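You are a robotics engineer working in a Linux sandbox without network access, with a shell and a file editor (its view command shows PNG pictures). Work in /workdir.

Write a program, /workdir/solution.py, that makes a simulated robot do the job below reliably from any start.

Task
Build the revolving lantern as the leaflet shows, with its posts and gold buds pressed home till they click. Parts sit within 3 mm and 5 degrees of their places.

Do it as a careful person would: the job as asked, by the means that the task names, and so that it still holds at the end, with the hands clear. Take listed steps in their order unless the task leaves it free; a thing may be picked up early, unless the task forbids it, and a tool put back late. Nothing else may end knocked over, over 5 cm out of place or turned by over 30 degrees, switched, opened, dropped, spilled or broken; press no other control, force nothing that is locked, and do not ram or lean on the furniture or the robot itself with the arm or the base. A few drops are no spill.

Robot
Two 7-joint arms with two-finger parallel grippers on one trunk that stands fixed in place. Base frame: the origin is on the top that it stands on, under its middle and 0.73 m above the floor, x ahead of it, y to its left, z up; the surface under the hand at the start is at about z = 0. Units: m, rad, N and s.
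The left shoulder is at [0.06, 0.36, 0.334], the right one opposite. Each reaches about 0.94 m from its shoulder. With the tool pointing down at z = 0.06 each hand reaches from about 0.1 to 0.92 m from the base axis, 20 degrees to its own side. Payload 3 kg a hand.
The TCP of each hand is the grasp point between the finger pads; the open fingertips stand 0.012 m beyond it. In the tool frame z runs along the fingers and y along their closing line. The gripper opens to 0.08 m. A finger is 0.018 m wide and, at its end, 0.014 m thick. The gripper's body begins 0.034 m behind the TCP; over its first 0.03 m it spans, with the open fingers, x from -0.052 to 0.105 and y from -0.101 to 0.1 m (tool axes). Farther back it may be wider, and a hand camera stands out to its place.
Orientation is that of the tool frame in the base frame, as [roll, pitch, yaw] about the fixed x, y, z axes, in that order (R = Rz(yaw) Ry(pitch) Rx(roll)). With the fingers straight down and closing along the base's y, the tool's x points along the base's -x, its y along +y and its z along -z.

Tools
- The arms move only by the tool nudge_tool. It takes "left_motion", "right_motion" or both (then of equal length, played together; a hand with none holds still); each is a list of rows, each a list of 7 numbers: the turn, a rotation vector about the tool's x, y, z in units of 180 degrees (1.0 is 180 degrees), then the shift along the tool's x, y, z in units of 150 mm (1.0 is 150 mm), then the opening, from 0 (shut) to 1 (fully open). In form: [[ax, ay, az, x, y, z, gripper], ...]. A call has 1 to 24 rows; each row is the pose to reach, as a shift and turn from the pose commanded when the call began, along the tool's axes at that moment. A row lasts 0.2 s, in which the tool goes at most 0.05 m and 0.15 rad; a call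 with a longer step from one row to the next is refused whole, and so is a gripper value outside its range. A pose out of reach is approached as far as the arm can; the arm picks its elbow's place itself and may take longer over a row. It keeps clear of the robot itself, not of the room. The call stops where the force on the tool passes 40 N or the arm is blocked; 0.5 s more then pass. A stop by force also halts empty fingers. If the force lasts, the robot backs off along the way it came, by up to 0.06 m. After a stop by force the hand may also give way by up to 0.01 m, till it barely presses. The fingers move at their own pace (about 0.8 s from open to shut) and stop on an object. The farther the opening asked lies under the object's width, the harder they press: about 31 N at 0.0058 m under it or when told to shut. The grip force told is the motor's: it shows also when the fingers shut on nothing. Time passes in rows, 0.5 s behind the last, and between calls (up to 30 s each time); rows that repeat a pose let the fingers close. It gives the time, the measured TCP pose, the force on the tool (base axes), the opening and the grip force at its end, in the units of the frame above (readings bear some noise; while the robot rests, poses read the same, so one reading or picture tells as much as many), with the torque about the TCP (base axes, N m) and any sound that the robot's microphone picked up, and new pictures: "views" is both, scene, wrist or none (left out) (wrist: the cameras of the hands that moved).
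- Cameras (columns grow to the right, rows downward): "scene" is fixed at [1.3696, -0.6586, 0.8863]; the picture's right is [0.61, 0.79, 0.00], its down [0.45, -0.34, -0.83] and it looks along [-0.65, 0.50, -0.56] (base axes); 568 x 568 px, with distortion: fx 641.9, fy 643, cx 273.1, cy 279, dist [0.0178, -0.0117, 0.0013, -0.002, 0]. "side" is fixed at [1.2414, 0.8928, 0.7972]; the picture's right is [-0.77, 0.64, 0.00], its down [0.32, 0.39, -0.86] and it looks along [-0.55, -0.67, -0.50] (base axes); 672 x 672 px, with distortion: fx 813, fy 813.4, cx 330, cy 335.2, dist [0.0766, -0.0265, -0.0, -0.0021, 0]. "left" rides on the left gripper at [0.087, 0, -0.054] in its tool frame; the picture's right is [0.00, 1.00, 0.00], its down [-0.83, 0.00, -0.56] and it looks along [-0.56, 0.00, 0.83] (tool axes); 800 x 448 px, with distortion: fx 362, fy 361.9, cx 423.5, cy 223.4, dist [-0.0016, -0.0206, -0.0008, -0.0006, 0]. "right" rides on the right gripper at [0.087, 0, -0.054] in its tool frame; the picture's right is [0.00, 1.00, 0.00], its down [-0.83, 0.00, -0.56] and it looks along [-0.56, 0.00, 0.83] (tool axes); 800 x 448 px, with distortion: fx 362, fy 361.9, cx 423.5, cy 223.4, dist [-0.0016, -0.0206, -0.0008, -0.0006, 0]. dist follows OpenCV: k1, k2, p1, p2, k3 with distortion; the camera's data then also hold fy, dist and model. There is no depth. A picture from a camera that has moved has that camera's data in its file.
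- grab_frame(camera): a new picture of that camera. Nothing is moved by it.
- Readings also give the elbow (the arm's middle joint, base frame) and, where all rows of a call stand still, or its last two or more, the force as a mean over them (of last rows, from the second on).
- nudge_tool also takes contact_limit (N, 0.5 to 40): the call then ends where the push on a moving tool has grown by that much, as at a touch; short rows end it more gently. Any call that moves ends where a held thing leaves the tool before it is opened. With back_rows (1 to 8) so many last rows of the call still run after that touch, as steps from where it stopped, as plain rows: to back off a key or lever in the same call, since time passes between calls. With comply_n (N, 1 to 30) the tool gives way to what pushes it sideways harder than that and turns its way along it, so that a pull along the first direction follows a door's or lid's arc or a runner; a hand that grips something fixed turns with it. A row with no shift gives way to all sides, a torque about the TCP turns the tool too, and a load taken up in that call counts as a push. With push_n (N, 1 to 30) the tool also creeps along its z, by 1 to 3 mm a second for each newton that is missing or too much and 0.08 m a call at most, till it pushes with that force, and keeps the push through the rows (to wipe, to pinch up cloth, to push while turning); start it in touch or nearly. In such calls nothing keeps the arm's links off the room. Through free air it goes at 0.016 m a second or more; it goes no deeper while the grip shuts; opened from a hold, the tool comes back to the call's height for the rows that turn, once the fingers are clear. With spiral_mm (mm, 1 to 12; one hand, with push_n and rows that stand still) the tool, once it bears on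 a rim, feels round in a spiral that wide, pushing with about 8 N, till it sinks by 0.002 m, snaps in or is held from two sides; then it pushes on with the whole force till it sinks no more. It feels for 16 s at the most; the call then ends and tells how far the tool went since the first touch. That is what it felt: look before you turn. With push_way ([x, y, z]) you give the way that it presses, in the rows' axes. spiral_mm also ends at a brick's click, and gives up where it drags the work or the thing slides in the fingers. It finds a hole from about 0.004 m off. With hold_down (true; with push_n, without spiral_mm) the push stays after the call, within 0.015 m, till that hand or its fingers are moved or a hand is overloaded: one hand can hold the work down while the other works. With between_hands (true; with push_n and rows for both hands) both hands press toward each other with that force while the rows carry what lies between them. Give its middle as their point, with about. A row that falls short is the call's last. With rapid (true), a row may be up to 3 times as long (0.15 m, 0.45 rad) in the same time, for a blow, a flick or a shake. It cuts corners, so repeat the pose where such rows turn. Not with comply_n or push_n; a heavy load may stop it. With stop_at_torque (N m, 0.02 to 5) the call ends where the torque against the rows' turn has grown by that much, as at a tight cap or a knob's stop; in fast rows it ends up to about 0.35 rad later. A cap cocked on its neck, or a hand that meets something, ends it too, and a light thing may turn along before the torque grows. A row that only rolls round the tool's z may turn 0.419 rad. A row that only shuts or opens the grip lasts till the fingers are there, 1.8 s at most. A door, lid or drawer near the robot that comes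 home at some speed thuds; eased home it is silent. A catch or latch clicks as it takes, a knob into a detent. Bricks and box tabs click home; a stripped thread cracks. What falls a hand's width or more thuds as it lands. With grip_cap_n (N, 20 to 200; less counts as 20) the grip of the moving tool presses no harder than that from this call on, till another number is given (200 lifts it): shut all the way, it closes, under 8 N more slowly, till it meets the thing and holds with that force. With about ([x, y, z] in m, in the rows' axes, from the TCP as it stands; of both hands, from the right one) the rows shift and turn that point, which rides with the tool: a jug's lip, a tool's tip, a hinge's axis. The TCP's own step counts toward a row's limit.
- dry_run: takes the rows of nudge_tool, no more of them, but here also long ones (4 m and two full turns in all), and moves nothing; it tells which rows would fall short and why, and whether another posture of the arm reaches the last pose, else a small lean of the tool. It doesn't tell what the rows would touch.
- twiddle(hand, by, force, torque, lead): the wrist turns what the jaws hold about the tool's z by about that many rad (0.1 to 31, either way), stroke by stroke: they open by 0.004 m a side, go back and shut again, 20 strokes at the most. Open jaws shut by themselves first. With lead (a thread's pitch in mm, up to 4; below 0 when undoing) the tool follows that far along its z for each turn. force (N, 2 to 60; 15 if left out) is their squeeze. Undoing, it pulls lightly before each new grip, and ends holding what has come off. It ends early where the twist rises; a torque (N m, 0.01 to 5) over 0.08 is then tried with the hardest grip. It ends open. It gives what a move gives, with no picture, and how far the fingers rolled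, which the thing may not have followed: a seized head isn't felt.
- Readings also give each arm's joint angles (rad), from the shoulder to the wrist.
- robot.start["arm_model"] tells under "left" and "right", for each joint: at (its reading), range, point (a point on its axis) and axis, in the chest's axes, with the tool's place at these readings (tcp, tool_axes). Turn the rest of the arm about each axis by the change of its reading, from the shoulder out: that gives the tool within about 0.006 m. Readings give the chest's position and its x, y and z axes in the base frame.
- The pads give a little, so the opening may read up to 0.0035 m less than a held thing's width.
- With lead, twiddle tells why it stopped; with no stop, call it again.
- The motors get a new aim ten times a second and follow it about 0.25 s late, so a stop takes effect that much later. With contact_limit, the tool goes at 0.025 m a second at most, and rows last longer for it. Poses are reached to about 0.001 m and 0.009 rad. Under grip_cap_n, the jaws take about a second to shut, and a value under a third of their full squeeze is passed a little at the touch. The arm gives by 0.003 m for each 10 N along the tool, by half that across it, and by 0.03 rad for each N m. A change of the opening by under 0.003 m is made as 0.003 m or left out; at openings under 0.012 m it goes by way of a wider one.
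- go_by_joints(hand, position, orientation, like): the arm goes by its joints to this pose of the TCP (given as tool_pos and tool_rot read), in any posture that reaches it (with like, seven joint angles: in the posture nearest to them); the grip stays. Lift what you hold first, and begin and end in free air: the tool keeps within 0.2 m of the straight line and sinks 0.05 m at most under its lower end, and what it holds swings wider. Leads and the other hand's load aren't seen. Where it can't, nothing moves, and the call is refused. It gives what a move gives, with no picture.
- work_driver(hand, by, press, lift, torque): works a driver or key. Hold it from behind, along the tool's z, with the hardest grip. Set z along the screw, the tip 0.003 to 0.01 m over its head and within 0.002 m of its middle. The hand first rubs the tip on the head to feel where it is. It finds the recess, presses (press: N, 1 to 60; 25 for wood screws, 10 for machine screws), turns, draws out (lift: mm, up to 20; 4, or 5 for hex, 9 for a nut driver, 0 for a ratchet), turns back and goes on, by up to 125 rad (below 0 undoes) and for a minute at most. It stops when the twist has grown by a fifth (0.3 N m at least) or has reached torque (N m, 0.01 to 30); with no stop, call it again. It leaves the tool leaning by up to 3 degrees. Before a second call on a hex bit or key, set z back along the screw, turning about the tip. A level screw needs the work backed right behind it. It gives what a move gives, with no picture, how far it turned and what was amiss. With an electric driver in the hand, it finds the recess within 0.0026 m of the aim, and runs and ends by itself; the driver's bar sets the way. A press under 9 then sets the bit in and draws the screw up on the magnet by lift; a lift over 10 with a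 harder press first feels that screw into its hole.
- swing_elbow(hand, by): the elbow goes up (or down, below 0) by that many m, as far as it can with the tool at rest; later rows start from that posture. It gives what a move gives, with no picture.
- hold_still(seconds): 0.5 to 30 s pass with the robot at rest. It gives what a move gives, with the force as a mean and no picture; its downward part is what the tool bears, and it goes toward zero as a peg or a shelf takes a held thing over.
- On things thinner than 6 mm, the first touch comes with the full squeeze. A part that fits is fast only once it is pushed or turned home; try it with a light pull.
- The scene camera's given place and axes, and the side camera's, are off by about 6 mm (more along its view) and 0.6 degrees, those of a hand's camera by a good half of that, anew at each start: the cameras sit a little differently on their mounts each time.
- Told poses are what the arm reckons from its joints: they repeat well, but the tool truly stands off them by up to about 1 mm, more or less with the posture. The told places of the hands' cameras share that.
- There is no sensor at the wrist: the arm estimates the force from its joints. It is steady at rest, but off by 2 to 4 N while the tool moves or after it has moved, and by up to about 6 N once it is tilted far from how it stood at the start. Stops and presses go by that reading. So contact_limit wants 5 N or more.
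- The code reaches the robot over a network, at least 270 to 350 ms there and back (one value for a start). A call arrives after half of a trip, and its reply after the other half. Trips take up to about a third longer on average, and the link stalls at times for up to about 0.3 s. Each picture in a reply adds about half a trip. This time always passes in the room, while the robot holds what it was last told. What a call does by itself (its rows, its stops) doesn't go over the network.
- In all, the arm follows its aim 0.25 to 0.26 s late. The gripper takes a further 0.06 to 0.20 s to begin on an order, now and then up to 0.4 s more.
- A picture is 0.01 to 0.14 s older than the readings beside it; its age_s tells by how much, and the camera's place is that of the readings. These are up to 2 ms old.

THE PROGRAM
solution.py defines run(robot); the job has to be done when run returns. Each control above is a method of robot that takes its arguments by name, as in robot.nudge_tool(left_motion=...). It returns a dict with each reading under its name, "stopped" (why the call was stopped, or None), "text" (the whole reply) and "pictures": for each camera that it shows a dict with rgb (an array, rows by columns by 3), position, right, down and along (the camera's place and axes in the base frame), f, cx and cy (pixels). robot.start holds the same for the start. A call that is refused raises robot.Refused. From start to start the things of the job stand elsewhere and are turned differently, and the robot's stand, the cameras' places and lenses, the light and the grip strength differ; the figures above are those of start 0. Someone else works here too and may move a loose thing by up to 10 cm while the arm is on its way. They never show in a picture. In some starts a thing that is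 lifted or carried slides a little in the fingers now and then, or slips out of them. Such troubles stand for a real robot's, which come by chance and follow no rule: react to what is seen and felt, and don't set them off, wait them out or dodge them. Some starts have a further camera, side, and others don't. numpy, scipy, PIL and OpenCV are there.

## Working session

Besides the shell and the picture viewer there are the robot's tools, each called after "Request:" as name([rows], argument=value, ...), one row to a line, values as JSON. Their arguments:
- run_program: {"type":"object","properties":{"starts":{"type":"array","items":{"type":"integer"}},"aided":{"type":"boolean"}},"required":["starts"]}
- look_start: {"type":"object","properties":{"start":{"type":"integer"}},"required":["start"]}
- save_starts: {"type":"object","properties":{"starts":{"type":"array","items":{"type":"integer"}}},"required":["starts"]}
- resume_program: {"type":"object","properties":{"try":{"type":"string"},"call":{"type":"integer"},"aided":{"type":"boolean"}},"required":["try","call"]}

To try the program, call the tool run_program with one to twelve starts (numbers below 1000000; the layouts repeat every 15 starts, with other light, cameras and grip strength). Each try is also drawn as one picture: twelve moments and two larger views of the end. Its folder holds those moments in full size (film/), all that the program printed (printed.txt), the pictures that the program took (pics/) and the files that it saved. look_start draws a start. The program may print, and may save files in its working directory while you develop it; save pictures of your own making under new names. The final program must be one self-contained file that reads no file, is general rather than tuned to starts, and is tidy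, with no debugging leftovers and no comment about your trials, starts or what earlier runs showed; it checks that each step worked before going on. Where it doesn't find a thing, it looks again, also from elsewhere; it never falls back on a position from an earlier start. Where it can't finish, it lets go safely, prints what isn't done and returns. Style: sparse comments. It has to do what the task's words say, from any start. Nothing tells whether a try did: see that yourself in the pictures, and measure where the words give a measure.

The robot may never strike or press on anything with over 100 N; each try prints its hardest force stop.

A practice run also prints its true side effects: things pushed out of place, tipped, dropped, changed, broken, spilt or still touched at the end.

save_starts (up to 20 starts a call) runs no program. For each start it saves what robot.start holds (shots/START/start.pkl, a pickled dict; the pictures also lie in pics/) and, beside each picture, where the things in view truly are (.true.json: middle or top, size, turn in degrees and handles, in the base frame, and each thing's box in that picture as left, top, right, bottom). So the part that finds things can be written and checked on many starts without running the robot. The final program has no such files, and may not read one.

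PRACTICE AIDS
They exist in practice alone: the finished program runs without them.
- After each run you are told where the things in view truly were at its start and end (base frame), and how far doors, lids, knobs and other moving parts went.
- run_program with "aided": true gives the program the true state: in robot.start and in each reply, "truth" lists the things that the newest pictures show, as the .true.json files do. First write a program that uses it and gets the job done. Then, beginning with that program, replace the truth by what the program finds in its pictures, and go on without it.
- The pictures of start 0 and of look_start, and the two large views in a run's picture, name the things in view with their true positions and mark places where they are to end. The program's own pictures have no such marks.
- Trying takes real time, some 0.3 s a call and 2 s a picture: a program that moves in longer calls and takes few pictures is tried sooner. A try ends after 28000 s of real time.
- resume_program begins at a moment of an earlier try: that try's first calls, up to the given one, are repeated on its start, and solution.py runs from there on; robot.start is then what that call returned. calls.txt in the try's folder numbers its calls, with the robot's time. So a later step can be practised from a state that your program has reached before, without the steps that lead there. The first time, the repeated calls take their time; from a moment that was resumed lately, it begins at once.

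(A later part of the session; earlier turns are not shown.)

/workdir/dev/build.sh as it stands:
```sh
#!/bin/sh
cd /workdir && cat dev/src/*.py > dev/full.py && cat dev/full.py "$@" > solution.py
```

Request:
run_program(starts=[1115,1102,1103,1104,1105,1106,1107,1108,1109,1110,1111,1112])

```text
start 1115: the program ran to its end; ended at 1107 s after 503 calls; force stops 0; side effects: none; picture: runs/027_start1115/film.png
truly, at the start (base frame, m): pivot lamp middle [0.552, -0.108, 0.068], turned -10.0 degrees; fish drum middle [0.564, 0.216, 0.065], turned 165.0 degrees; yellow screen middle [0.41, -0.317, 0.086], turned -180.0 degrees; yellow screen middle [0.41, -0.207, 0.086], turned -180.0 degrees; pink screen middle [0.41, -0.262, 0.086], turned -180.0 degrees; pink screen middle [0.41, -0.152, 0.086], turned -180.0 degrees; lantern top frame middle [0.42, 0.385, 0.029], turned 90.0 degrees; lantern post middle [0.55, -0.32, 0.102], turned 90.0 degrees; lantern post middle [0.55, -0.265, 0.102], turned 90.0 degrees; lantern post middle [0.55, -0.21, 0.102], turned 90.0 degrees; lantern post middle [0.55, -0.155, 0.102], turned 90.0 degrees; gold bud middle [0.67, 0.32, 0.011], turned 40.0 degrees; gold bud middle [0.654, 0.196, 0.011], turned -7.0 degrees; gold bud middle [0.355, 0.097, 0.023], turned -94.0 degrees; gold bud middle [0.588, 0.466, 0.023], turned -66.0 degrees; lantern base middle [0.475, 0.055, 0.03], turned 90.0 degrees
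truly, at the end (base frame, m): pivot lamp middle [0.474, 0.055, 0.096], turned 9.0 degrees; fish drum middle [0.474, 0.054, 0.123], turned 165.0 degrees; yellow screen middle [0.543, 0.055, 0.11], turned 90.0 degrees; yellow screen middle [0.407, 0.055, 0.11], turned -90.0 degrees; pink screen middle [0.475, 0.123, 0.11], turned 180.0 degrees; pink screen middle [0.475, -0.013, 0.11], turned 180.0 degrees; lantern top frame middle [0.475, 0.054, 0.199], turned 90.0 degrees; lantern post middle [0.407, 0.123, 0.114], turned 180.0 degrees; lantern post middle [0.543, -0.013, 0.114], turned 90.0 degrees; lantern post middle [0.543, 0.123, 0.114], turned 90.0 degrees; lantern post middle [0.407, -0.013, 0.114], turned 90.0 degrees; gold bud middle [0.407, -0.013, 0.206], turned -164.0 degrees; gold bud middle [0.407, 0.123, 0.206], turned 74.0 degrees; gold bud middle [0.543, 0.123, 0.206], turned -133.0 degrees; gold bud middle [0.543, -0.013, 0.206], turned -121.0 degrees; lime middle [0.42, -0.63, 0.111], turned 100.0 degrees
Trying again: the bud was not caught.
The lantern is built.

start 1102: the program ran to its end; ended at 1035 s after 480 calls; force stops 0; side effects: none; picture: runs/027_start1102/film.png
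truly, at the start (base frame, m): pivot lamp middle [0.615, -0.076, 0.068], turned 143.0 degrees; fish drum middle [0.407, 0.104, 0.065], turned -1.0 degrees; yellow screen middle [0.41, -0.417, 0.086], turned -180.0 degrees; yellow screen middle [0.41, -0.307, 0.086], turned -180.0 degrees; pink screen middle [0.41, -0.362, 0.086], turned -180.0 degrees; pink screen middle [0.41, -0.252, 0.086], turned -180.0 degrees; lantern top frame middle [0.427, 0.317, 0.029], turned 163.0 degrees; lantern post middle [0.55, -0.42, 0.102], turned 90.0 degrees; lantern post middle [0.55, -0.365, 0.102], turned 90.0 degrees; lantern post middle [0.55, -0.31, 0.102], turned 90.0 degrees; lantern post middle [0.55, -0.255, 0.102], turned 90.0 degrees; gold bud middle [0.6, 0.148, 0.023], turned -89.0 degrees; gold bud middle [0.6, 0.05, 0.023], turned 170.0 degrees; gold bud middle [0.466, 0.179, 0.023], turned 64.0 degrees; gold bud middle [0.688, 0.215, 0.011], turned 118.0 degrees; lantern base middle [0.475, -0.045, 0.03], turned 90.0 degrees
truly, at the end (base frame, m): pivot lamp middle [0.475, -0.046, 0.096], turned 68.0 degrees; fish drum middle [0.475, -0.045, 0.123], turned 30.0 degrees; yellow screen middle [0.543, -0.045, 0.11], turned -89.0 degrees; yellow screen middle [0.406, -0.046, 0.11], turned -89.0 degrees; pink screen middle [0.474, 0.023, 0.11], turned -179.0 degrees; pink screen middle [0.476, -0.114, 0.11], turned -179.0 degrees; lantern top frame middle [0.474, -0.045, 0.199], turned -179.0 degrees; lantern post middle [0.542, 0.023, 0.114], turned 91.0 degrees; lantern post middle [0.406, 0.021, 0.114], turned 90.0 degrees; lantern post middle [0.407, -0.115, 0.114], turned 90.0 degrees; lantern post middle [0.543, -0.113, 0.114], turned 90.0 degrees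; gold bud middle [0.407, -0.115, 0.206], turned -14.0 degrees; gold bud middle [0.542, 0.023, 0.206], turned 90.0 degrees; gold bud middle [0.406, 0.021, 0.206], turned 74.0 degrees; gold bud middle [0.543, -0.113, 0.206], turned 165.0 degrees; lime middle [0.42, -0.73, 0.111], turned 100.0 degrees
The lantern is built.

start 1103: the program ran to its end; ended at 1149 s after 526 calls; force stops 0; side effects: none; picture: runs/027_start1103/film.png
truly, at the start (base frame, m): pivot lamp middle [0.617, -0.206, 0.068], turned 68.0 degrees; fish drum middle [0.653, 0.204, 0.062], turned 163.0 degrees; yellow screen middle [0.41, -0.417, 0.086], turned -180.0 degrees; yellow screen middle [0.41, -0.307, 0.086], turned -180.0 degrees; pink screen middle [0.41, -0.362, 0.086], turned -180.0 degrees; pink screen middle [0.41, -0.252, 0.086], turned -180.0 degrees; lantern top frame middle [0.436, 0.321, 0.029], turned -97.0 degrees; lantern post middle [0.55, -0.42, 0.102], turned 90.0 degrees; lantern post middle [0.55, -0.365, 0.102], turned 90.0 degrees; lantern post middle [0.55, -0.31, 0.102], turned 90.0 degrees; lantern post middle [0.55, -0.255, 0.102], turned 90.0 degrees; gold bud middle [0.499, 0.118, 0.023], turned -120.0 degrees; gold bud middle [0.658, 0.009, 0.01], turned 5.0 degrees; gold bud middle [0.446, 0.129, 0.023], turned 85.0 degrees; gold bud middle [0.342, 0.141, 0.023], turned -23.0 degrees; lantern base middle [0.475, -0.045, 0.03], turned 90.0 degrees
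truly, at the end (base frame, m): pivot lamp middle [0.475, -0.045, 0.096], turned 68.0 degrees; fish drum middle [0.475, -0.046, 0.123], turned -121.0 degrees; yellow screen middle [0.543, -0.045, 0.11], turned -90.0 degrees; yellow screen middle [0.407, -0.045, 0.11], turned 90.0 degrees; pink screen middle [0.475, 0.023, 0.11], turned 180.0 degrees; pink screen middle [0.475, -0.113, 0.11], turned 180.0 degrees; lantern top frame middle [0.475, -0.045, 0.199], turned -90.0 degrees; lantern post middle [0.407, -0.113, 0.114], turned 89.0 degrees; lantern post middle [0.543, -0.113, 0.114], turned 90.0 degrees; lantern post middle [0.543, 0.023, 0.114], turned 90.0 degrees; lantern post middle [0.407, 0.023, 0.114], turned 90.0 degrees; gold bud middle [0.407, 0.023, 0.206], turned 106.0 degrees; gold bud middle [0.407, -0.113, 0.206], turned -73.0 degrees; gold bud middle [0.543, -0.113, 0.206], turned -106.0 degrees; gold bud middle [0.543, 0.023, 0.206], turned 92.0 degrees; lime middle [0.42, -0.73, 0.111], turned 100.0 degrees
The lantern is built.

start 1104: the program ran to its end; ended at 1008 s after 452 calls; force stops 0; side effects: none; picture: runs/027_start1104/film.png
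truly, at the start (base frame, m): pivot lamp middle [0.602, -0.182, 0.068], turned 73.0 degrees; fish drum middle [0.439, 0.277, 0.065], turned 84.0 degrees; yellow screen middle [0.41, -0.267, 0.086], turned -180.0 degrees; yellow screen middle [0.41, -0.157, 0.086], turned -180.0 degrees; pink screen middle [0.41, -0.212, 0.086], turned -180.0 degrees; pink screen middle [0.41, -0.102, 0.086], turned -180.0 degrees; lantern top frame middle [0.42, 0.435, 0.029], turned 90.0 degrees; lantern post middle [0.55, -0.27, 0.102], turned 90.0 degrees; lantern post middle [0.55, -0.215, 0.102], turned 90.0 degrees; lantern post middle [0.55, -0.16, 0.102], turned 90.0 degrees; lantern post middle [0.55, -0.105, 0.102], turned 90.0 degrees; gold bud middle [0.651, -0.068, 0.011], turned 104.0 degrees; gold bud middle [0.59, 0.103, 0.023], turned 140.0 degrees; gold bud middle [0.63, 0.467, 0.023], turned 1.0 degrees; gold bud middle [0.62, 0.316, 0.023], turned -109.0 degrees; lantern base middle [0.475, 0.105, 0.03], turned 90.0 degrees
truly, at the end (base frame, m): pivot lamp middle [0.475, 0.105, 0.096], turned 113.0 degrees; fish drum middle [0.476, 0.106, 0.123], turned 70.0 degrees; yellow screen middle [0.543, 0.105, 0.11], turned -89.0 degrees; yellow screen middle [0.408, 0.103, 0.11], turned -90.0 degrees; pink screen middle [0.475, 0.172, 0.11], turned -179.0 degrees; pink screen middle [0.476, 0.036, 0.11], turned -179.0 degrees; lantern top frame middle [0.476, 0.104, 0.199], turned 91.0 degrees; lantern post middle [0.407, 0.172, 0.114], turned 91.0 degrees; lantern post middle [0.543, 0.173, 0.114], turned 91.0 degrees; lantern post middle [0.408, 0.036, 0.114], turned 91.0 degrees; lantern post middle [0.544, 0.037, 0.114], turned 91.0 degrees; gold bud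 middle [0.544, 0.037, 0.206], turned -43.0 degrees; gold bud middle [0.407, 0.172, 0.206], turned 106.0 degrees; gold bud middle [0.543, 0.173, 0.206], turned 60.0 degrees; gold bud middle [0.408, 0.036, 0.206], turned -105.0 degrees; lime middle [0.42, -0.58, 0.111], turned 100.0 degrees
The lantern is built.

start 1105: the program ran to its end; ended at 1068 s after 489 calls; force stops 0; side effects: none; picture: runs/027_start1105/film.png
truly, at the start (base frame, m): pivot lamp middle [0.588, -0.109, 0.068], turned 178.0 degrees; fish drum middle [0.4, 0.225, 0.065], turned 90.0 degrees; yellow screen middle [0.41, -0.317, 0.086], turned -180.0 degrees; yellow screen middle [0.41, -0.207, 0.086], turned -180.0 degrees; pink screen middle [0.41, -0.262, 0.086], turned -180.0 degrees; pink screen middle [0.41, -0.152, 0.086], turned -180.0 degrees; lantern top frame middle [0.462, 0.469, 0.029], turned 126.0 degrees; lantern post middle [0.55, -0.32, 0.102], turned 90.0 degrees; lantern post middle [0.55, -0.265, 0.102], turned 90.0 degrees; lantern post middle [0.55, -0.21, 0.102], turned 90.0 degrees; lantern post middle [0.55, -0.155, 0.102], turned 90.0 degrees; gold bud middle [0.466, 0.31, 0.023], turned -150.0 degrees; gold bud middle [0.5, 0.193, 0.023], turned -113.0 degrees; gold bud middle [0.674, 0.135, 0.01], turned -134.0 degrees; gold bud middle [0.504, 0.262, 0.023], turned -1.0 degrees; lantern base middle [0.475, 0.055, 0.03], turned 90.0 degrees
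truly, at the end (base frame, m): pivot lamp middle [0.476, 0.055, 0.096], turned -158.0 degrees; fish drum middle [0.476, 0.056, 0.123], turned 60.0 degrees; yellow screen middle [0.544, 0.055, 0.11], turned 90.0 degrees; yellow screen middle [0.408, 0.055, 0.11], turned -90.0 degrees; pink screen middle [0.476, 0.123, 0.11], turned 180.0 degrees; pink screen middle [0.476, -0.013, 0.11], turned 180.0 degrees; lantern top frame middle [0.475, 0.054, 0.199], turned 180.0 degrees; lantern post middle [0.408, 0.123, 0.114], turned -180.0 degrees; lantern post middle [0.407, -0.013, 0.114], turned 90.0 degrees; lantern post middle [0.543, -0.013, 0.114], turned 90.0 degrees; lantern post middle [0.544, 0.123, 0.114], turned 90.0 degrees; gold bud middle [0.475, 0.117, 0.205], turned 105.0 degrees; gold bud middle [0.544, 0.123, 0.206], turned -141.0 degrees; gold bud middle [0.543, -0.013, 0.206], turned -54.0 degrees; gold bud middle [0.408, 0.123, 0.206], turned 107.0 degrees; lime middle [0.42, -0.63, 0.111], turned 100.0 degrees
Trying again: the bud is not where it was.
Trying again: no bud is within reach.
Trying again: no bud is within reach.
Trying again: no bud is within reach.
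Trying again: no bud is within reach.
Trying again: no bud is within reach.
Trying again: no bud is within reach.
Trying again: no bud is within reach.
Stopped: the bud could not be placed. Not placed: 1 x bud

start 1106: the program ran to its end; ended at 1087 s after 479 calls; force stops 0; side effects: none; picture: runs/027_start1106/film.png
truly, at the start (base frame, m): pivot lamp middle [0.355, -0.006, 0.068], turned -6.0 degrees; fish drum middle [0.383, 0.23, 0.065], turned -179.0 degrees; yellow screen middle [0.41, -0.317, 0.086], turned -180.0 degrees; yellow screen middle [0.41, -0.207, 0.086], turned -180.0 degrees; pink screen middle [0.41, -0.262, 0.086], turned -180.0 degrees; pink screen middle [0.41, -0.152, 0.086], turned -180.0 degrees; lantern top frame middle [0.42, 0.385, 0.029], turned 90.0 degrees; lantern post middle [0.55, -0.32, 0.102], turned 90.0 degrees; lantern post middle [0.55, -0.265, 0.102], turned 90.0 degrees; lantern post middle [0.55, -0.21, 0.102], turned 90.0 degrees; lantern post middle [0.55, -0.155, 0.102], turned 90.0 degrees; gold bud middle [0.651, 0.386, 0.011], turned -109.0 degrees; gold bud middle [0.62, 0.304, 0.023], turned 179.0 degrees; gold bud middle [0.605, 0.017, 0.023], turned 47.0 degrees; gold bud middle [0.475, 0.264, 0.023], turned -180.0 degrees; lantern base middle [0.475, 0.055, 0.03], turned 90.0 degrees
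truly, at the end (base frame, m): pivot lamp middle [0.475, 0.054, 0.096], turned -31.0 degrees; fish drum middle [0.475, 0.055, 0.123], turned 136.0 degrees; yellow screen middle [0.543, 0.055, 0.11], turned 90.0 degrees; yellow screen middle [0.407, 0.055, 0.11], turned -90.0 degrees; pink screen middle [0.475, 0.123, 0.11], turned 180.0 degrees; pink screen middle [0.474, -0.013, 0.11], turned 180.0 degrees; lantern top frame middle [0.475, 0.055, 0.199], turned -1.0 degrees; lantern post middle [0.543, 0.123, 0.114], turned 91.0 degrees; lantern post middle [0.407, -0.013, 0.114], turned 90.0 degrees; lantern post middle [0.543, -0.013, 0.114], turned 90.0 degrees; lantern post middle [0.407, 0.123, 0.114], turned 180.0 degrees; gold bud middle [0.407, -0.013, 0.206], turned 105.0 degrees; gold bud middle [0.543, -0.013, 0.206], turned -120.0 degrees; gold bud middle [0.407, 0.123, 0.206], turned 106.0 degrees; gold bud middle [0.543, 0.123, 0.206], turned 75.0 degrees; lime middle [0.42, -0.63, 0.111], turned 100.0 degrees
Trying again: there is no room round the bud.
Trying again: there is no room round the bud.
The lantern is built.

start 1107: the program ran to its end; ended at 543 s after 235 calls; force stops 0; side effects: none; picture: runs/027_start1107/film.png
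truly, at the start (base frame, m): pivot lamp middle [0.6, -0.076, 0.068], turned 122.0 degrees; fish drum middle [0.438, 0.225, 0.065], turned 134.0 degrees; yellow screen middle [0.41, -0.317, 0.086], turned -180.0 degrees; yellow screen middle [0.41, -0.207, 0.086], turned -180.0 degrees; pink screen middle [0.41, -0.262, 0.086], turned -180.0 degrees; pink screen middle [0.41, -0.152, 0.086], turned -180.0 degrees; lantern top frame middle [0.457, 0.431, 0.029], turned 107.0 degrees; lantern post middle [0.55, -0.32, 0.102], turned 90.0 degrees; lantern post middle [0.55, -0.265, 0.102], turned 90.0 degrees; lantern post middle [0.55, -0.21, 0.102], turned 90.0 degrees; lantern post middle [0.55, -0.155, 0.102], turned 90.0 degrees; gold bud middle [0.611, 0.416, 0.023], turned 156.0 degrees; gold bud middle [0.605, 0.281, 0.023], turned -141.0 degrees; gold bud middle [0.611, -0.004, 0.023], turned 81.0 degrees; gold bud middle [0.682, 0.157, 0.011], turned -9.0 degrees; lantern base middle [0.475, 0.055, 0.03], turned 90.0 degrees
truly, at the end (base frame, m): pivot lamp middle [0.6, -0.076, 0.068], turned 121.0 degrees; fish drum middle [0.438, 0.225, 0.065], turned 134.0 degrees; yellow screen middle [0.41, -0.317, 0.086], turned 180.0 degrees; yellow screen middle [0.41, -0.207, 0.086], turned 180.0 degrees; pink screen middle [0.41, -0.262, 0.086], turned 180.0 degrees; pink screen middle [0.41, -0.152, 0.086], turned 180.0 degrees; lantern top frame middle [0.457, 0.431, 0.029], turned 107.0 degrees; lantern post middle [0.562, -0.262, 0.115], turned 124.0 degrees; lantern post middle [0.55, -0.25, 0.102], turned 90.0 degrees; lantern post middle [0.407, 0.123, 0.114], turned 90.0 degrees; lantern post middle [0.543, 0.124, 0.114], turned 90.0 degrees;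 gold bud middle [0.611, 0.416, 0.023], turned 156.0 degrees; gold bud middle [0.605, 0.281, 0.023], turned -141.0 degrees; gold bud middle [0.53, 0.295, 0.023], turned 45.0 degrees; gold bud middle [0.591, 0.335, 0.023], turned 89.0 degrees; lime middle [0.42, -0.63, 0.111], turned 100.0 degrees
Trying again: the post has slipped out.
Trying again: the fingers met something at the post.
Trying again: the fingers met something at the post.
Trying again: the fingers met something at the post.
Trying again: the fingers met something at the post.
Trying again: the fingers met something at the post.
Trying again: the fingers met something at the post.
Trying again: the fingers met something at the post.
Trying again: the fingers met something at the post.
Stopped: the post could not be placed. Not placed: 2 x post, 1 x lamp, 1 x drum, 2 x yellow screen, 2 x pink screen, 1 x top frame, 4 x bud

start 1108: the program ran to its end; ended at 1071 s after 485 calls; force stops 0; side effects: none; picture: runs/027_start1108/film.png
truly, at the start (base frame, m): pivot lamp middle [0.6, -0.12, 0.068], turned -48.0 degrees; fish drum middle [0.434, 0.216, 0.065], turned 88.0 degrees; yellow screen middle [0.41, -0.317, 0.086], turned -180.0 degrees; yellow screen middle [0.41, -0.207, 0.086], turned -180.0 degrees; pink screen middle [0.41, -0.262, 0.086], turned -180.0 degrees; pink screen middle [0.41, -0.152, 0.086], turned -180.0 degrees; lantern top frame middle [0.601, 0.397, 0.029], turned -176.0 degrees; lantern post middle [0.55, -0.32, 0.102], turned 90.0 degrees; lantern post middle [0.55, -0.265, 0.102], turned 90.0 degrees; lantern post middle [0.55, -0.21, 0.102], turned 90.0 degrees; lantern post middle [0.55, -0.155, 0.102], turned 90.0 degrees; gold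 bud middle [0.447, 0.353, 0.023], turned -39.0 degrees; gold bud middle [0.614, -0.049, 0.023], turned -2.0 degrees; gold bud middle [0.622, 0.21, 0.023], turned 21.0 degrees; gold bud middle [0.295, 0.304, 0.011], turned -82.0 degrees; lantern base middle [0.475, 0.055, 0.03], turned 90.0 degrees
truly, at the end (base frame, m): pivot lamp middle [0.474, 0.055, 0.096], turned -26.0 degrees; fish drum middle [0.474, 0.055, 0.123], turned 58.0 degrees; yellow screen middle [0.542, 0.054, 0.11], turned 89.0 degrees; yellow screen middle [0.406, 0.055, 0.11], turned -90.0 degrees; pink screen middle [0.475, 0.123, 0.11], turned 180.0 degrees; pink screen middle [0.474, -0.013, 0.11], turned 180.0 degrees; lantern top frame middle [0.474, 0.055, 0.199], turned -91.0 degrees; lantern post middle [0.407, 0.123, 0.114], turned 179.0 degrees; lantern post middle [0.406, -0.013, 0.114], turned 90.0 degrees; lantern post middle [0.542, -0.014, 0.114], turned 89.0 degrees; lantern post middle [0.543, 0.122, 0.114], turned 90.0 degrees; gold bud middle [0.407, 0.123, 0.206], turned 73.0 degrees; gold bud middle [0.543, 0.122, 0.206], turned 59.0 degrees; gold bud middle [0.406, -0.013, 0.206], turned -74.0 degrees; gold bud middle [0.542, -0.014, 0.206], turned -123.0 degrees; lime middle [0.42, -0.63, 0.111], turned 100.0 degrees
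The lantern is built.

start 1109: the program ran to its end; ended at 1135 s after 496 calls; force stops 0; side effects: none; picture: runs/027_start1109/film.png
truly, at the start (base frame, m): pivot lamp middle [0.611, -0.361, 0.068], turned 33.0 degrees; fish drum middle [0.433, 0.109, 0.065], turned -9.0 degrees; yellow screen middle [0.41, -0.417, 0.086], turned -180.0 degrees; yellow screen middle [0.41, -0.307, 0.086], turned -180.0 degrees; pink screen middle [0.41, -0.362, 0.086], turned -180.0 degrees; pink screen middle [0.41, -0.252, 0.086], turned -180.0 degrees; lantern top frame middle [0.465, 0.311, 0.029], turned -95.0 degrees; lantern post middle [0.55, -0.42, 0.102], turned 90.0 degrees; lantern post middle [0.55, -0.365, 0.102], turned 90.0 degrees; lantern post middle [0.55, -0.31, 0.102], turned 90.0 degrees; lantern post middle [0.55, -0.255, 0.102], turned 90.0 degrees; gold bud middle [0.651, 0.18, 0.011], turned -92.0 degrees; gold bud middle [0.659, 0.03, 0.015], turned -13.0 degrees; gold bud middle [0.59, 0.278, 0.023], turned -155.0 degrees; gold bud middle [0.625, 0.108, 0.023], turned 129.0 degrees; lantern base middle [0.475, -0.045, 0.03], turned 90.0 degrees
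truly, at the end (base frame, m): pivot lamp middle [0.475, -0.045, 0.096], turned 69.0 degrees; fish drum middle [0.475, -0.045, 0.123], turned -23.0 degrees; yellow screen middle [0.543, -0.044, 0.11], turned -90.0 degrees; yellow screen middle [0.407, -0.044, 0.11], turned -90.0 degrees; pink screen middle [0.474, 0.024, 0.11], turned -180.0 degrees; pink screen middle [0.475, -0.112, 0.11], turned -180.0 degrees; lantern top frame middle [0.474, -0.045, 0.199], turned -90.0 degrees; lantern post middle [0.407, -0.113, 0.114], turned -180.0 degrees; lantern post middle [0.543, -0.112, 0.114], turned 90.0 degrees; lantern post middle [0.543, 0.024, 0.114], turned 90.0 degrees; lantern post middle [0.407, 0.023, 0.114], turned 90.0 degrees; gold bud middle [0.407, -0.113, 0.206], turned 108.0 degrees; gold bud middle [0.407, 0.023, 0.206], turned -4.0 degrees; gold bud middle [0.543, 0.024, 0.206], turned 76.0 degrees; gold bud middle [0.543, -0.112, 0.206], turned -106.0 degrees; lime middle [0.42, -0.73, 0.111], turned 100.0 degrees
Trying again: the bud is not where it was.
Trying again: the yellow screen has slipped out.
The lantern is built.

start 1110: the program ran to its end; ended at 1172 s after 464 calls; force stops 0; side effects: none; picture: runs/027_start1110/film.png
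truly, at the start (base frame, m): pivot lamp middle [0.437, -0.207, 0.068], turned 63.0 degrees; fish drum middle [0.659, 0.014, 0.061], turned 60.0 degrees; yellow screen middle [0.41, -0.417, 0.086], turned -180.0 degrees; yellow screen middle [0.41, -0.307, 0.086], turned -180.0 degrees; pink screen middle [0.41, -0.362, 0.086], turned -180.0 degrees; pink screen middle [0.41, -0.252, 0.086], turned -180.0 degrees; lantern top frame middle [0.517, 0.361, 0.029], turned -104.0 degrees; lantern post middle [0.55, -0.42, 0.102], turned 90.0 degrees; lantern post middle [0.55, -0.365, 0.102], turned 90.0 degrees; lantern post middle [0.55, -0.31, 0.102], turned 90.0 degrees; lantern post middle [0.55, -0.255, 0.102], turned 90.0 degrees; gold bud middle [0.472, 0.082, 0.023], turned -91.0 degrees; gold bud middle [0.51, 0.152, 0.023], turned -105.0 degrees; gold bud middle [0.425, 0.111, 0.023], turned 107.0 degrees; gold bud middle [0.651, 0.223, 0.011], turned -154.0 degrees; lantern base middle [0.475, -0.045, 0.03], turned 90.0 degrees
truly, at the end (base frame, m): pivot lamp middle [0.475, -0.045, 0.096], turned 68.0 degrees; fish drum middle [0.475, -0.045, 0.123], turned -43.0 degrees; yellow screen middle [0.542, -0.045, 0.11], turned -90.0 degrees; yellow screen middle [0.407, -0.045, 0.11], turned -90.0 degrees; pink screen middle [0.474, 0.023, 0.11], turned -180.0 degrees; pink screen middle [0.475, -0.114, 0.11], turned -180.0 degrees; lantern top frame middle [0.474, -0.046, 0.199], turned -90.0 degrees; lantern post middle [0.407, -0.113, 0.114], turned -180.0 degrees; lantern post middle [0.543, -0.113, 0.114], turned 90.0 degrees; lantern post middle [0.542, 0.023, 0.114], turned 90.0 degrees; lantern post middle [0.406, 0.023, 0.114], turned 90.0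 degrees; gold bud middle [0.542, 0.023, 0.206], turned 91.0 degrees; gold bud middle [0.406, 0.023, 0.206], turned 107.0 degrees; gold bud middle [0.37, 0.135, 0.023], turned 45.0 degrees; gold bud middle [0.61, 0.174, 0.023], turned 44.0 degrees; lantern leaflet middle [0.18, 0.02, 0.133], turned 95.0 degrees
Trying again: the left arm has no clear way.
Trying again: the left arm has no clear way.
Trying again: the left arm has no clear way.
Trying again: the left arm has no clear way.
Trying again: the left arm has no clear way.
Trying again: the left arm has no clear way.
Trying again: the left arm has no clear way.
Trying again: the left arm has no clear way.
Stopped: the bud could not be placed. Not placed: 2 x bud
Could not withdraw: the left arm has no clear way.

start 1111: the program ran to its end; ended at 1116 s after 508 calls; force stops 0; side effects: none; picture: runs/027_start1111/film.png
truly, at the start (base frame, m): pivot lamp middle [0.613, -0.076, 0.068], turned -132.0 degrees; fish drum middle [0.454, 0.211, 0.065], turned -170.0 degrees; yellow screen middle [0.41, -0.317, 0.086], turned -180.0 degrees; yellow screen middle [0.41, -0.207, 0.086], turned -180.0 degrees; pink screen middle [0.41, -0.262, 0.086], turned -180.0 degrees; pink screen middle [0.41, -0.152, 0.086], turned -180.0 degrees; lantern top frame middle [0.42, 0.385, 0.029], turned 90.0 degrees; lantern post middle [0.55, -0.32, 0.102], turned 90.0 degrees; lantern post middle [0.55, -0.265, 0.102], turned 90.0 degrees; lantern post middle [0.55, -0.21, 0.102], turned 90.0 degrees; lantern post middle [0.55, -0.155, 0.102], turned 90.0 degrees; gold bud middle [0.529, 0.452, 0.023], turned -40.0 degrees; gold bud middle [0.593, 0.109, 0.023], turned 167.0 degrees;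 gold bud middle [0.334, 0.272, 0.023], turned 153.0 degrees; gold bud middle [0.574, 0.301, 0.023], turned 29.0 degrees; lantern base middle [0.475, 0.055, 0.03], turned 90.0 degrees
truly, at the end (base frame, m): pivot lamp middle [0.475, 0.055, 0.096], turned -155.0 degrees; fish drum middle [0.474, 0.054, 0.123], turned 114.0 degrees; yellow screen middle [0.543, 0.055, 0.11], turned 90.0 degrees; yellow screen middle [0.407, 0.055, 0.11], turned -90.0 degrees; pink screen middle [0.475, 0.123, 0.11], turned -180.0 degrees; pink screen middle [0.476, -0.013, 0.11], turned -180.0 degrees; lantern top frame middle [0.476, 0.055, 0.199], turned 0.0 degrees; lantern post middle [0.407, 0.122, 0.114], turned -179.0 degrees; lantern post middle [0.543, -0.013, 0.114], turned 90.0 degrees; lantern post middle [0.543, 0.123, 0.114], turned 91.0 degrees; lantern post middle [0.407, -0.014, 0.114], turned 90.0 degrees; gold bud middle [0.543, -0.013, 0.206], turned -120.0 degrees; gold bud middle [0.407, 0.122, 0.206], turned 74.0 degrees; gold bud middle [0.407, -0.014, 0.206], turned -74.0 degrees; gold bud middle [0.543, 0.123, 0.206], turned 59.0 degrees; lime middle [0.42, -0.63, 0.111], turned 100.0 degrees
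Trying again: the drum is not where it was.
Trying again: the yellow screen has slipped out.
The lantern is built.

start 1112: the program ran to its end; ended at 1223 s after 546 calls; force stops 0; side effects: none; picture: runs/027_start1112/film.png
truly, at the start (base frame, m): pivot lamp middle [0.374, -0.166, 0.068], turned 173.0 degrees; fish drum middle [0.631, 0.085, 0.065], turned 14.0 degrees; yellow screen middle [0.41, -0.417, 0.086], turned -180.0 degrees; yellow screen middle [0.41, -0.307, 0.086], turned -180.0 degrees; pink screen middle [0.41, -0.362, 0.086], turned -180.0 degrees; pink screen middle [0.41, -0.252, 0.086], turned -180.0 degrees; lantern top frame middle [0.43, 0.249, 0.029], turned -172.0 degrees; lantern post middle [0.55, -0.42, 0.102], turned 90.0 degrees; lantern post middle [0.55, -0.365, 0.102], turned 90.0 degrees; lantern post middle [0.55, -0.31, 0.102], turned 90.0 degrees; lantern post middle [0.55, -0.255, 0.102], turned 90.0 degrees; gold bud middle [0.631, -0.113, 0.023], turned 162.0 degrees; gold bud middle [0.349, -0.034, 0.023], turned -179.0 degrees; gold bud middle [0.55, 0.088, 0.023], turned -16.0 degrees; gold bud middle [0.459, 0.08, 0.023], turned 5.0 degrees; lantern base middle [0.475, -0.045, 0.03], turned 90.0 degrees
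truly, at the end (base frame, m): pivot lamp middle [0.474, -0.046, 0.096], turned 166.0 degrees; fish drum middle [0.474, -0.046, 0.123], turned 30.0 degrees; yellow screen middle [0.542, -0.045, 0.11], turned -89.0 degrees; yellow screen middle [0.406, -0.048, 0.11], turned 91.0 degrees; pink screen middle [0.473, 0.022, 0.11], turned -179.0 degrees; pink screen middle [0.475, -0.114, 0.11], turned -179.0 degrees; lantern top frame middle [0.475, -0.046, 0.199], turned 91.0 degrees; lantern post middle [0.408, -0.115, 0.114], turned 91.0 degrees; lantern post middle [0.544, -0.112, 0.114], turned 91.0 degrees; lantern post middle [0.541, 0.024, 0.114], turned 92.0 degrees; lantern post middle [0.405, 0.021, 0.114], turned 91.0 degrees; gold bud middle [0.408, -0.115, 0.206], turned 17.0 degrees; gold bud middle [0.544, -0.112, 0.206], turned 75.0 degrees; gold bud middle [0.405, 0.021, 0.206], turned 76.0 degrees; gold bud middle [0.541, 0.024, 0.206], turned 93.0 degrees; lime middle [0.42, -0.73, 0.111], turned 100.0 degrees
The lantern is built.
```

View /workdir/runs/027_start1105/film.png

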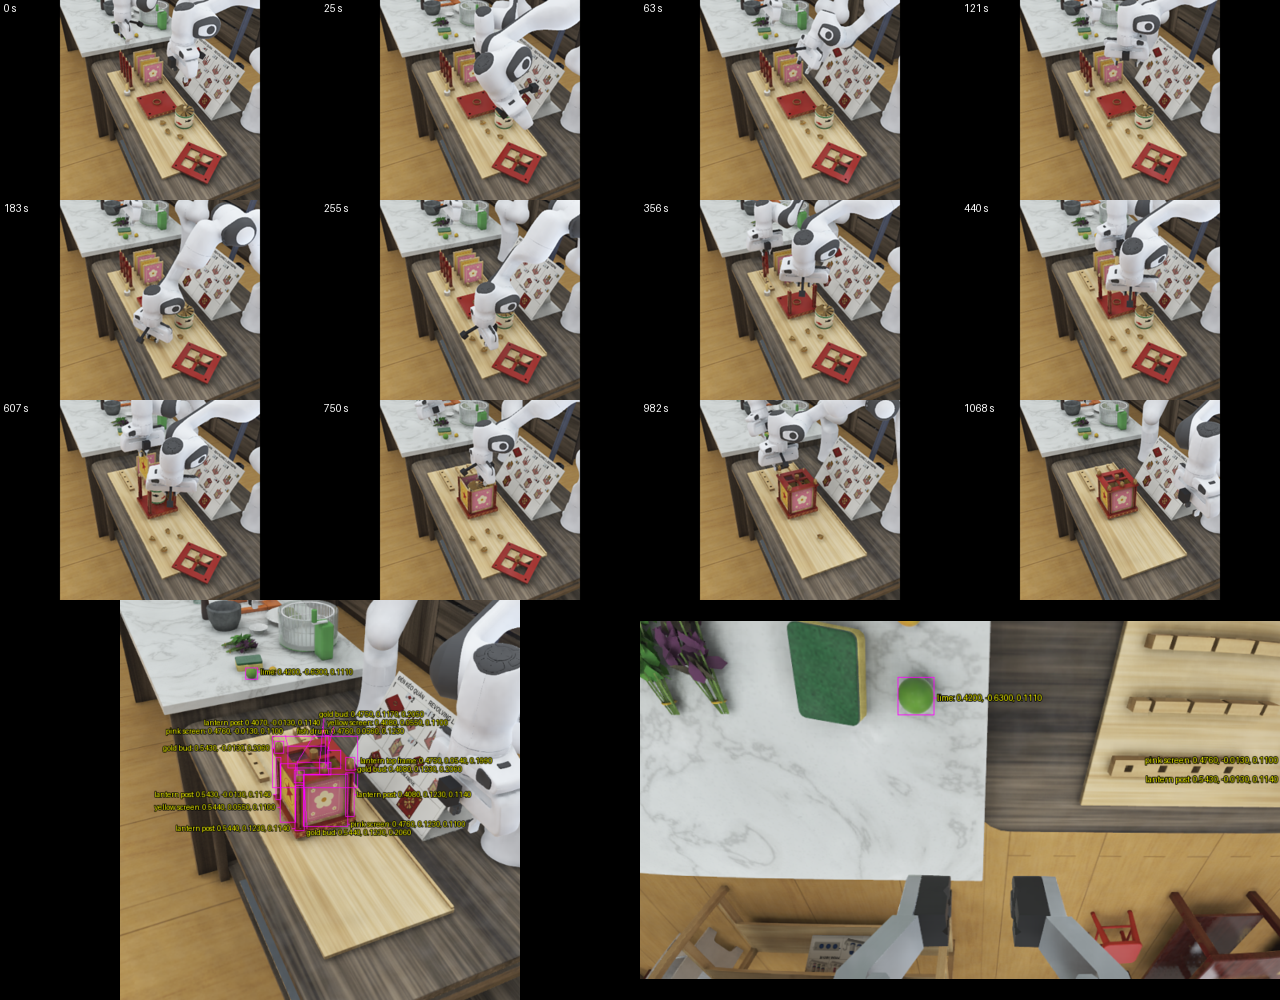

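View /workdir/runs/027_start1107/film.png

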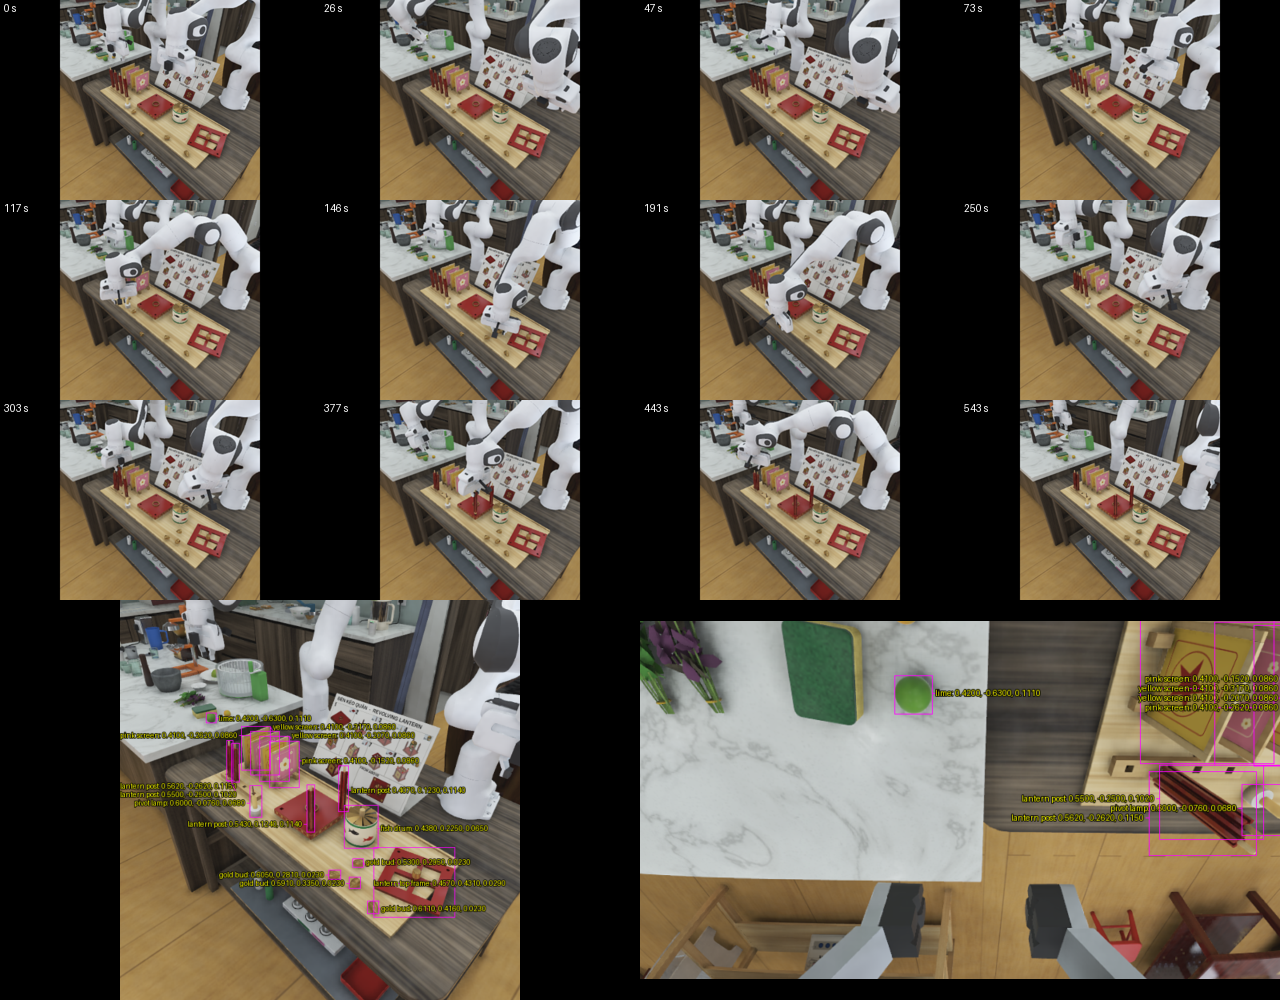

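View /workdir/runs/027_start1110/film.png

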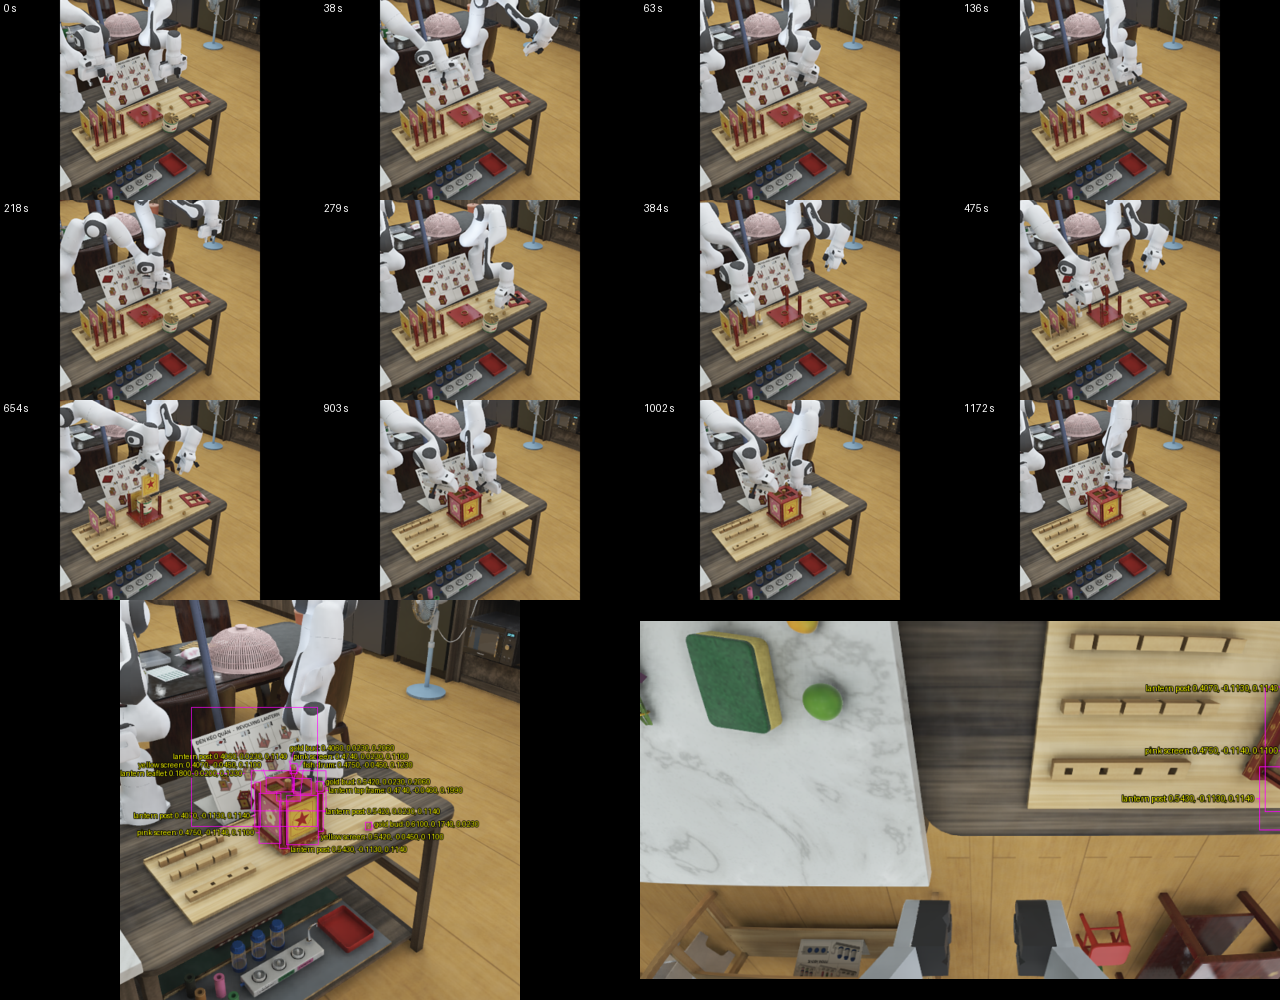

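```bash
cd /workdir; dev/build.sh dev/dbg.py
```

```text
(no output)
```

Request:
run_program(starts=[1105,1107,1110], aided=true)

```text
start 1105: the program ran to its end; ended at 1020 s after 464 calls; force stops 0; side effects: none; picture: runs/028_start1105/film.png
truly, at the start (base frame, m): pivot lamp middle [0.588, -0.109, 0.068], turned 178.0 degrees; fish drum middle [0.4, 0.225, 0.065], turned 90.0 degrees; yellow screen middle [0.41, -0.317, 0.086], turned -180.0 degrees; yellow screen middle [0.41, -0.207, 0.086], turned -180.0 degrees; pink screen middle [0.41, -0.262, 0.086], turned -180.0 degrees; pink screen middle [0.41, -0.152, 0.086], turned -180.0 degrees; lantern top frame middle [0.462, 0.469, 0.029], turned 126.0 degrees; lantern post middle [0.55, -0.32, 0.102], turned 90.0 degrees; lantern post middle [0.55, -0.265, 0.102], turned 90.0 degrees; lantern post middle [0.55, -0.21, 0.102], turned 90.0 degrees; lantern post middle [0.55, -0.155, 0.102], turned 90.0 degrees; gold bud middle [0.466, 0.31, 0.023], turned -150.0 degrees; gold bud middle [0.5, 0.193, 0.023], turned -113.0 degrees; gold bud middle [0.674, 0.135, 0.01], turned -134.0 degrees; gold bud middle [0.504, 0.262, 0.023], turned -1.0 degrees; lantern base middle [0.475, 0.055, 0.03], turned 90.0 degrees
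truly, at the end (base frame, m): pivot lamp middle [0.475, 0.055, 0.096], turned -158.0 degrees; fish drum middle [0.475, 0.055, 0.123], turned 45.0 degrees; yellow screen middle [0.543, 0.055, 0.11], turned 90.0 degrees; yellow screen middle [0.407, 0.054, 0.11], turned -90.0 degrees; pink screen middle [0.475, 0.122, 0.11], turned 180.0 degrees; pink screen middle [0.475, -0.013, 0.11], turned 180.0 degrees; lantern top frame middle [0.476, 0.054, 0.199], turned 90.0 degrees; lantern post middle [0.407, 0.123, 0.114], turned 180.0 degrees; lantern post middle [0.543, -0.013, 0.114], turned 90.0 degrees; lantern post middle [0.543, 0.123, 0.114], turned 90.0 degrees; lantern post middle [0.407, -0.013, 0.114], turned 90.0 degrees; gold bud middle [0.476, 0.118, 0.205], turned 105.0 degrees; gold bud middle [0.543, 0.123, 0.206], turned 59.0 degrees; gold bud middle [0.543, -0.013, 0.206], turned -53.0 degrees; gold bud middle [0.407, 0.123, 0.206], turned 107.0 degrees; lime middle [0.42, -0.63, 0.111], turned 100.0 degrees
Trying again: no bud is within reach.
Trying again: no bud is within reach.
Trying again: no bud is within reach.
Trying again: no bud is within reach.
Trying again: no bud is within reach.
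Trying again: no bud is within reach.
Trying again: no bud is within reach.
Stopped: the bud could not be placed. Not placed: 1 x bud

start 1107: the program ran to its end; ended at 1006 s after 447 calls; force stops 0; side effects: none; picture: runs/028_start1107/film.png
truly, at the start (base frame, m): pivot lamp middle [0.6, -0.076, 0.068], turned 122.0 degrees; fish drum middle [0.438, 0.225, 0.065], turned 134.0 degrees; yellow screen middle [0.41, -0.317, 0.086], turned -180.0 degrees; yellow screen middle [0.41, -0.207, 0.086], turned -180.0 degrees; pink screen middle [0.41, -0.262, 0.086], turned -180.0 degrees; pink screen middle [0.41, -0.152, 0.086], turned -180.0 degrees; lantern top frame middle [0.457, 0.431, 0.029], turned 107.0 degrees; lantern post middle [0.55, -0.32, 0.102], turned 90.0 degrees; lantern post middle [0.55, -0.265, 0.102], turned 90.0 degrees; lantern post middle [0.55, -0.21, 0.102], turned 90.0 degrees; lantern post middle [0.55, -0.155, 0.102], turned 90.0 degrees; gold bud middle [0.611, 0.416, 0.023], turned 156.0 degrees; gold bud middle [0.605, 0.281, 0.023], turned -141.0 degrees; gold bud middle [0.611, -0.004, 0.023], turned 81.0 degrees; gold bud middle [0.682, 0.157, 0.011], turned -9.0 degrees; lantern base middle [0.475, 0.055, 0.03], turned 90.0 degrees
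truly, at the end (base frame, m): pivot lamp middle [0.476, 0.055, 0.096], turned 112.0 degrees; fish drum middle [0.476, 0.055, 0.123], turned 104.0 degrees; yellow screen middle [0.544, 0.054, 0.11], turned 90.0 degrees; yellow screen middle [0.408, 0.054, 0.11], turned -90.0 degrees; pink screen middle [0.476, 0.122, 0.11], turned 180.0 degrees; pink screen middle [0.475, -0.014, 0.11], turned 180.0 degrees; lantern top frame middle [0.476, 0.054, 0.199], turned 89.0 degrees; lantern post middle [0.408, 0.123, 0.114], turned 180.0 degrees; lantern post middle [0.407, -0.013, 0.114], turned 90.0 degrees; lantern post middle [0.543, -0.014, 0.114], turned 90.0 degrees; lantern post middle [0.544, 0.122, 0.114], turned 90.0 degrees; gold bud middle [0.407, -0.013, 0.206], turned -106.0 degrees; gold bud middle [0.543, -0.014, 0.206], turned -121.0 degrees; gold bud middle [0.544, 0.122, 0.206], turned 60.0 degrees; gold bud middle [0.408, 0.123, 0.206], turned -75.0 degrees; lime middle [0.42, -0.63, 0.111], turned 100.0 degrees
The lantern is built.

start 1110: the program ran to its end; ended at 1532 s after 683 calls; force stops 0; side effects: lantern bud3 on the floor; picture: runs/028_start1110/film.png
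truly, at the start (base frame, m): pivot lamp middle [0.437, -0.207, 0.068], turned 63.0 degrees; fish drum middle [0.659, 0.014, 0.061], turned 60.0 degrees; yellow screen middle [0.41, -0.417, 0.086], turned -180.0 degrees; yellow screen middle [0.41, -0.307, 0.086], turned -180.0 degrees; pink screen middle [0.41, -0.362, 0.086], turned -180.0 degrees; pink screen middle [0.41, -0.252, 0.086], turned -180.0 degrees; lantern top frame middle [0.517, 0.361, 0.029], turned -104.0 degrees; lantern post middle [0.55, -0.42, 0.102], turned 90.0 degrees; lantern post middle [0.55, -0.365, 0.102], turned 90.0 degrees; lantern post middle [0.55, -0.31, 0.102], turned 90.0 degrees; lantern post middle [0.55, -0.255, 0.102], turned 90.0 degrees; gold bud middle [0.472, 0.082, 0.023], turned -91.0 degrees; gold bud middle [0.51, 0.152, 0.023], turned -105.0 degrees; gold bud middle [0.425, 0.111, 0.023], turned 107.0 degrees; gold bud middle [0.651, 0.223, 0.011], turned -154.0 degrees; lantern base middle [0.475, -0.045, 0.03], turned 90.0 degrees
truly, at the end (base frame, m): pivot lamp middle [0.475, -0.045, 0.096], turned 158.0 degrees; fish drum middle [0.475, -0.044, 0.123], turned -16.0 degrees; yellow screen middle [0.543, -0.045, 0.11], turned -90.0 degrees; yellow screen middle [0.407, -0.046, 0.11], turned -90.0 degrees; pink screen middle [0.474, 0.023, 0.11], turned 180.0 degrees; pink screen middle [0.475, -0.114, 0.11], turned 180.0 degrees; lantern top frame middle [0.475, -0.046, 0.199], turned -90.0 degrees; lantern post middle [0.543, 0.023, 0.114], turned 90.0 degrees; lantern post middle [0.407, 0.023, 0.114], turned 90.0 degrees; lantern post middle [0.407, -0.113, 0.114], turned 90.0 degrees; lantern post middle [0.543, -0.113, 0.114], turned 90.0 degrees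; gold bud middle [0.543, -0.113, 0.206], turned -56.0 degrees; gold bud middle [0.407, 0.023, 0.206], turned 106.0 degrees; gold bud middle [0.543, 0.023, 0.206], turned 14.0 degrees; gold bud middle [0.819, 0.192, -0.719], turned 76.0 degrees; lime middle [0.42, -0.73, 0.111], turned 100.0 degrees
Trying again: the bud has slipped out.
Trying again: the lamp has slipped out.
Trying again: the yellow screen has slipped out.
Trying again: the left arm has no clear way.
Trying again: no bud is within reach.
Stopped: the bud could not be placed. Not placed: 1 x bud
```

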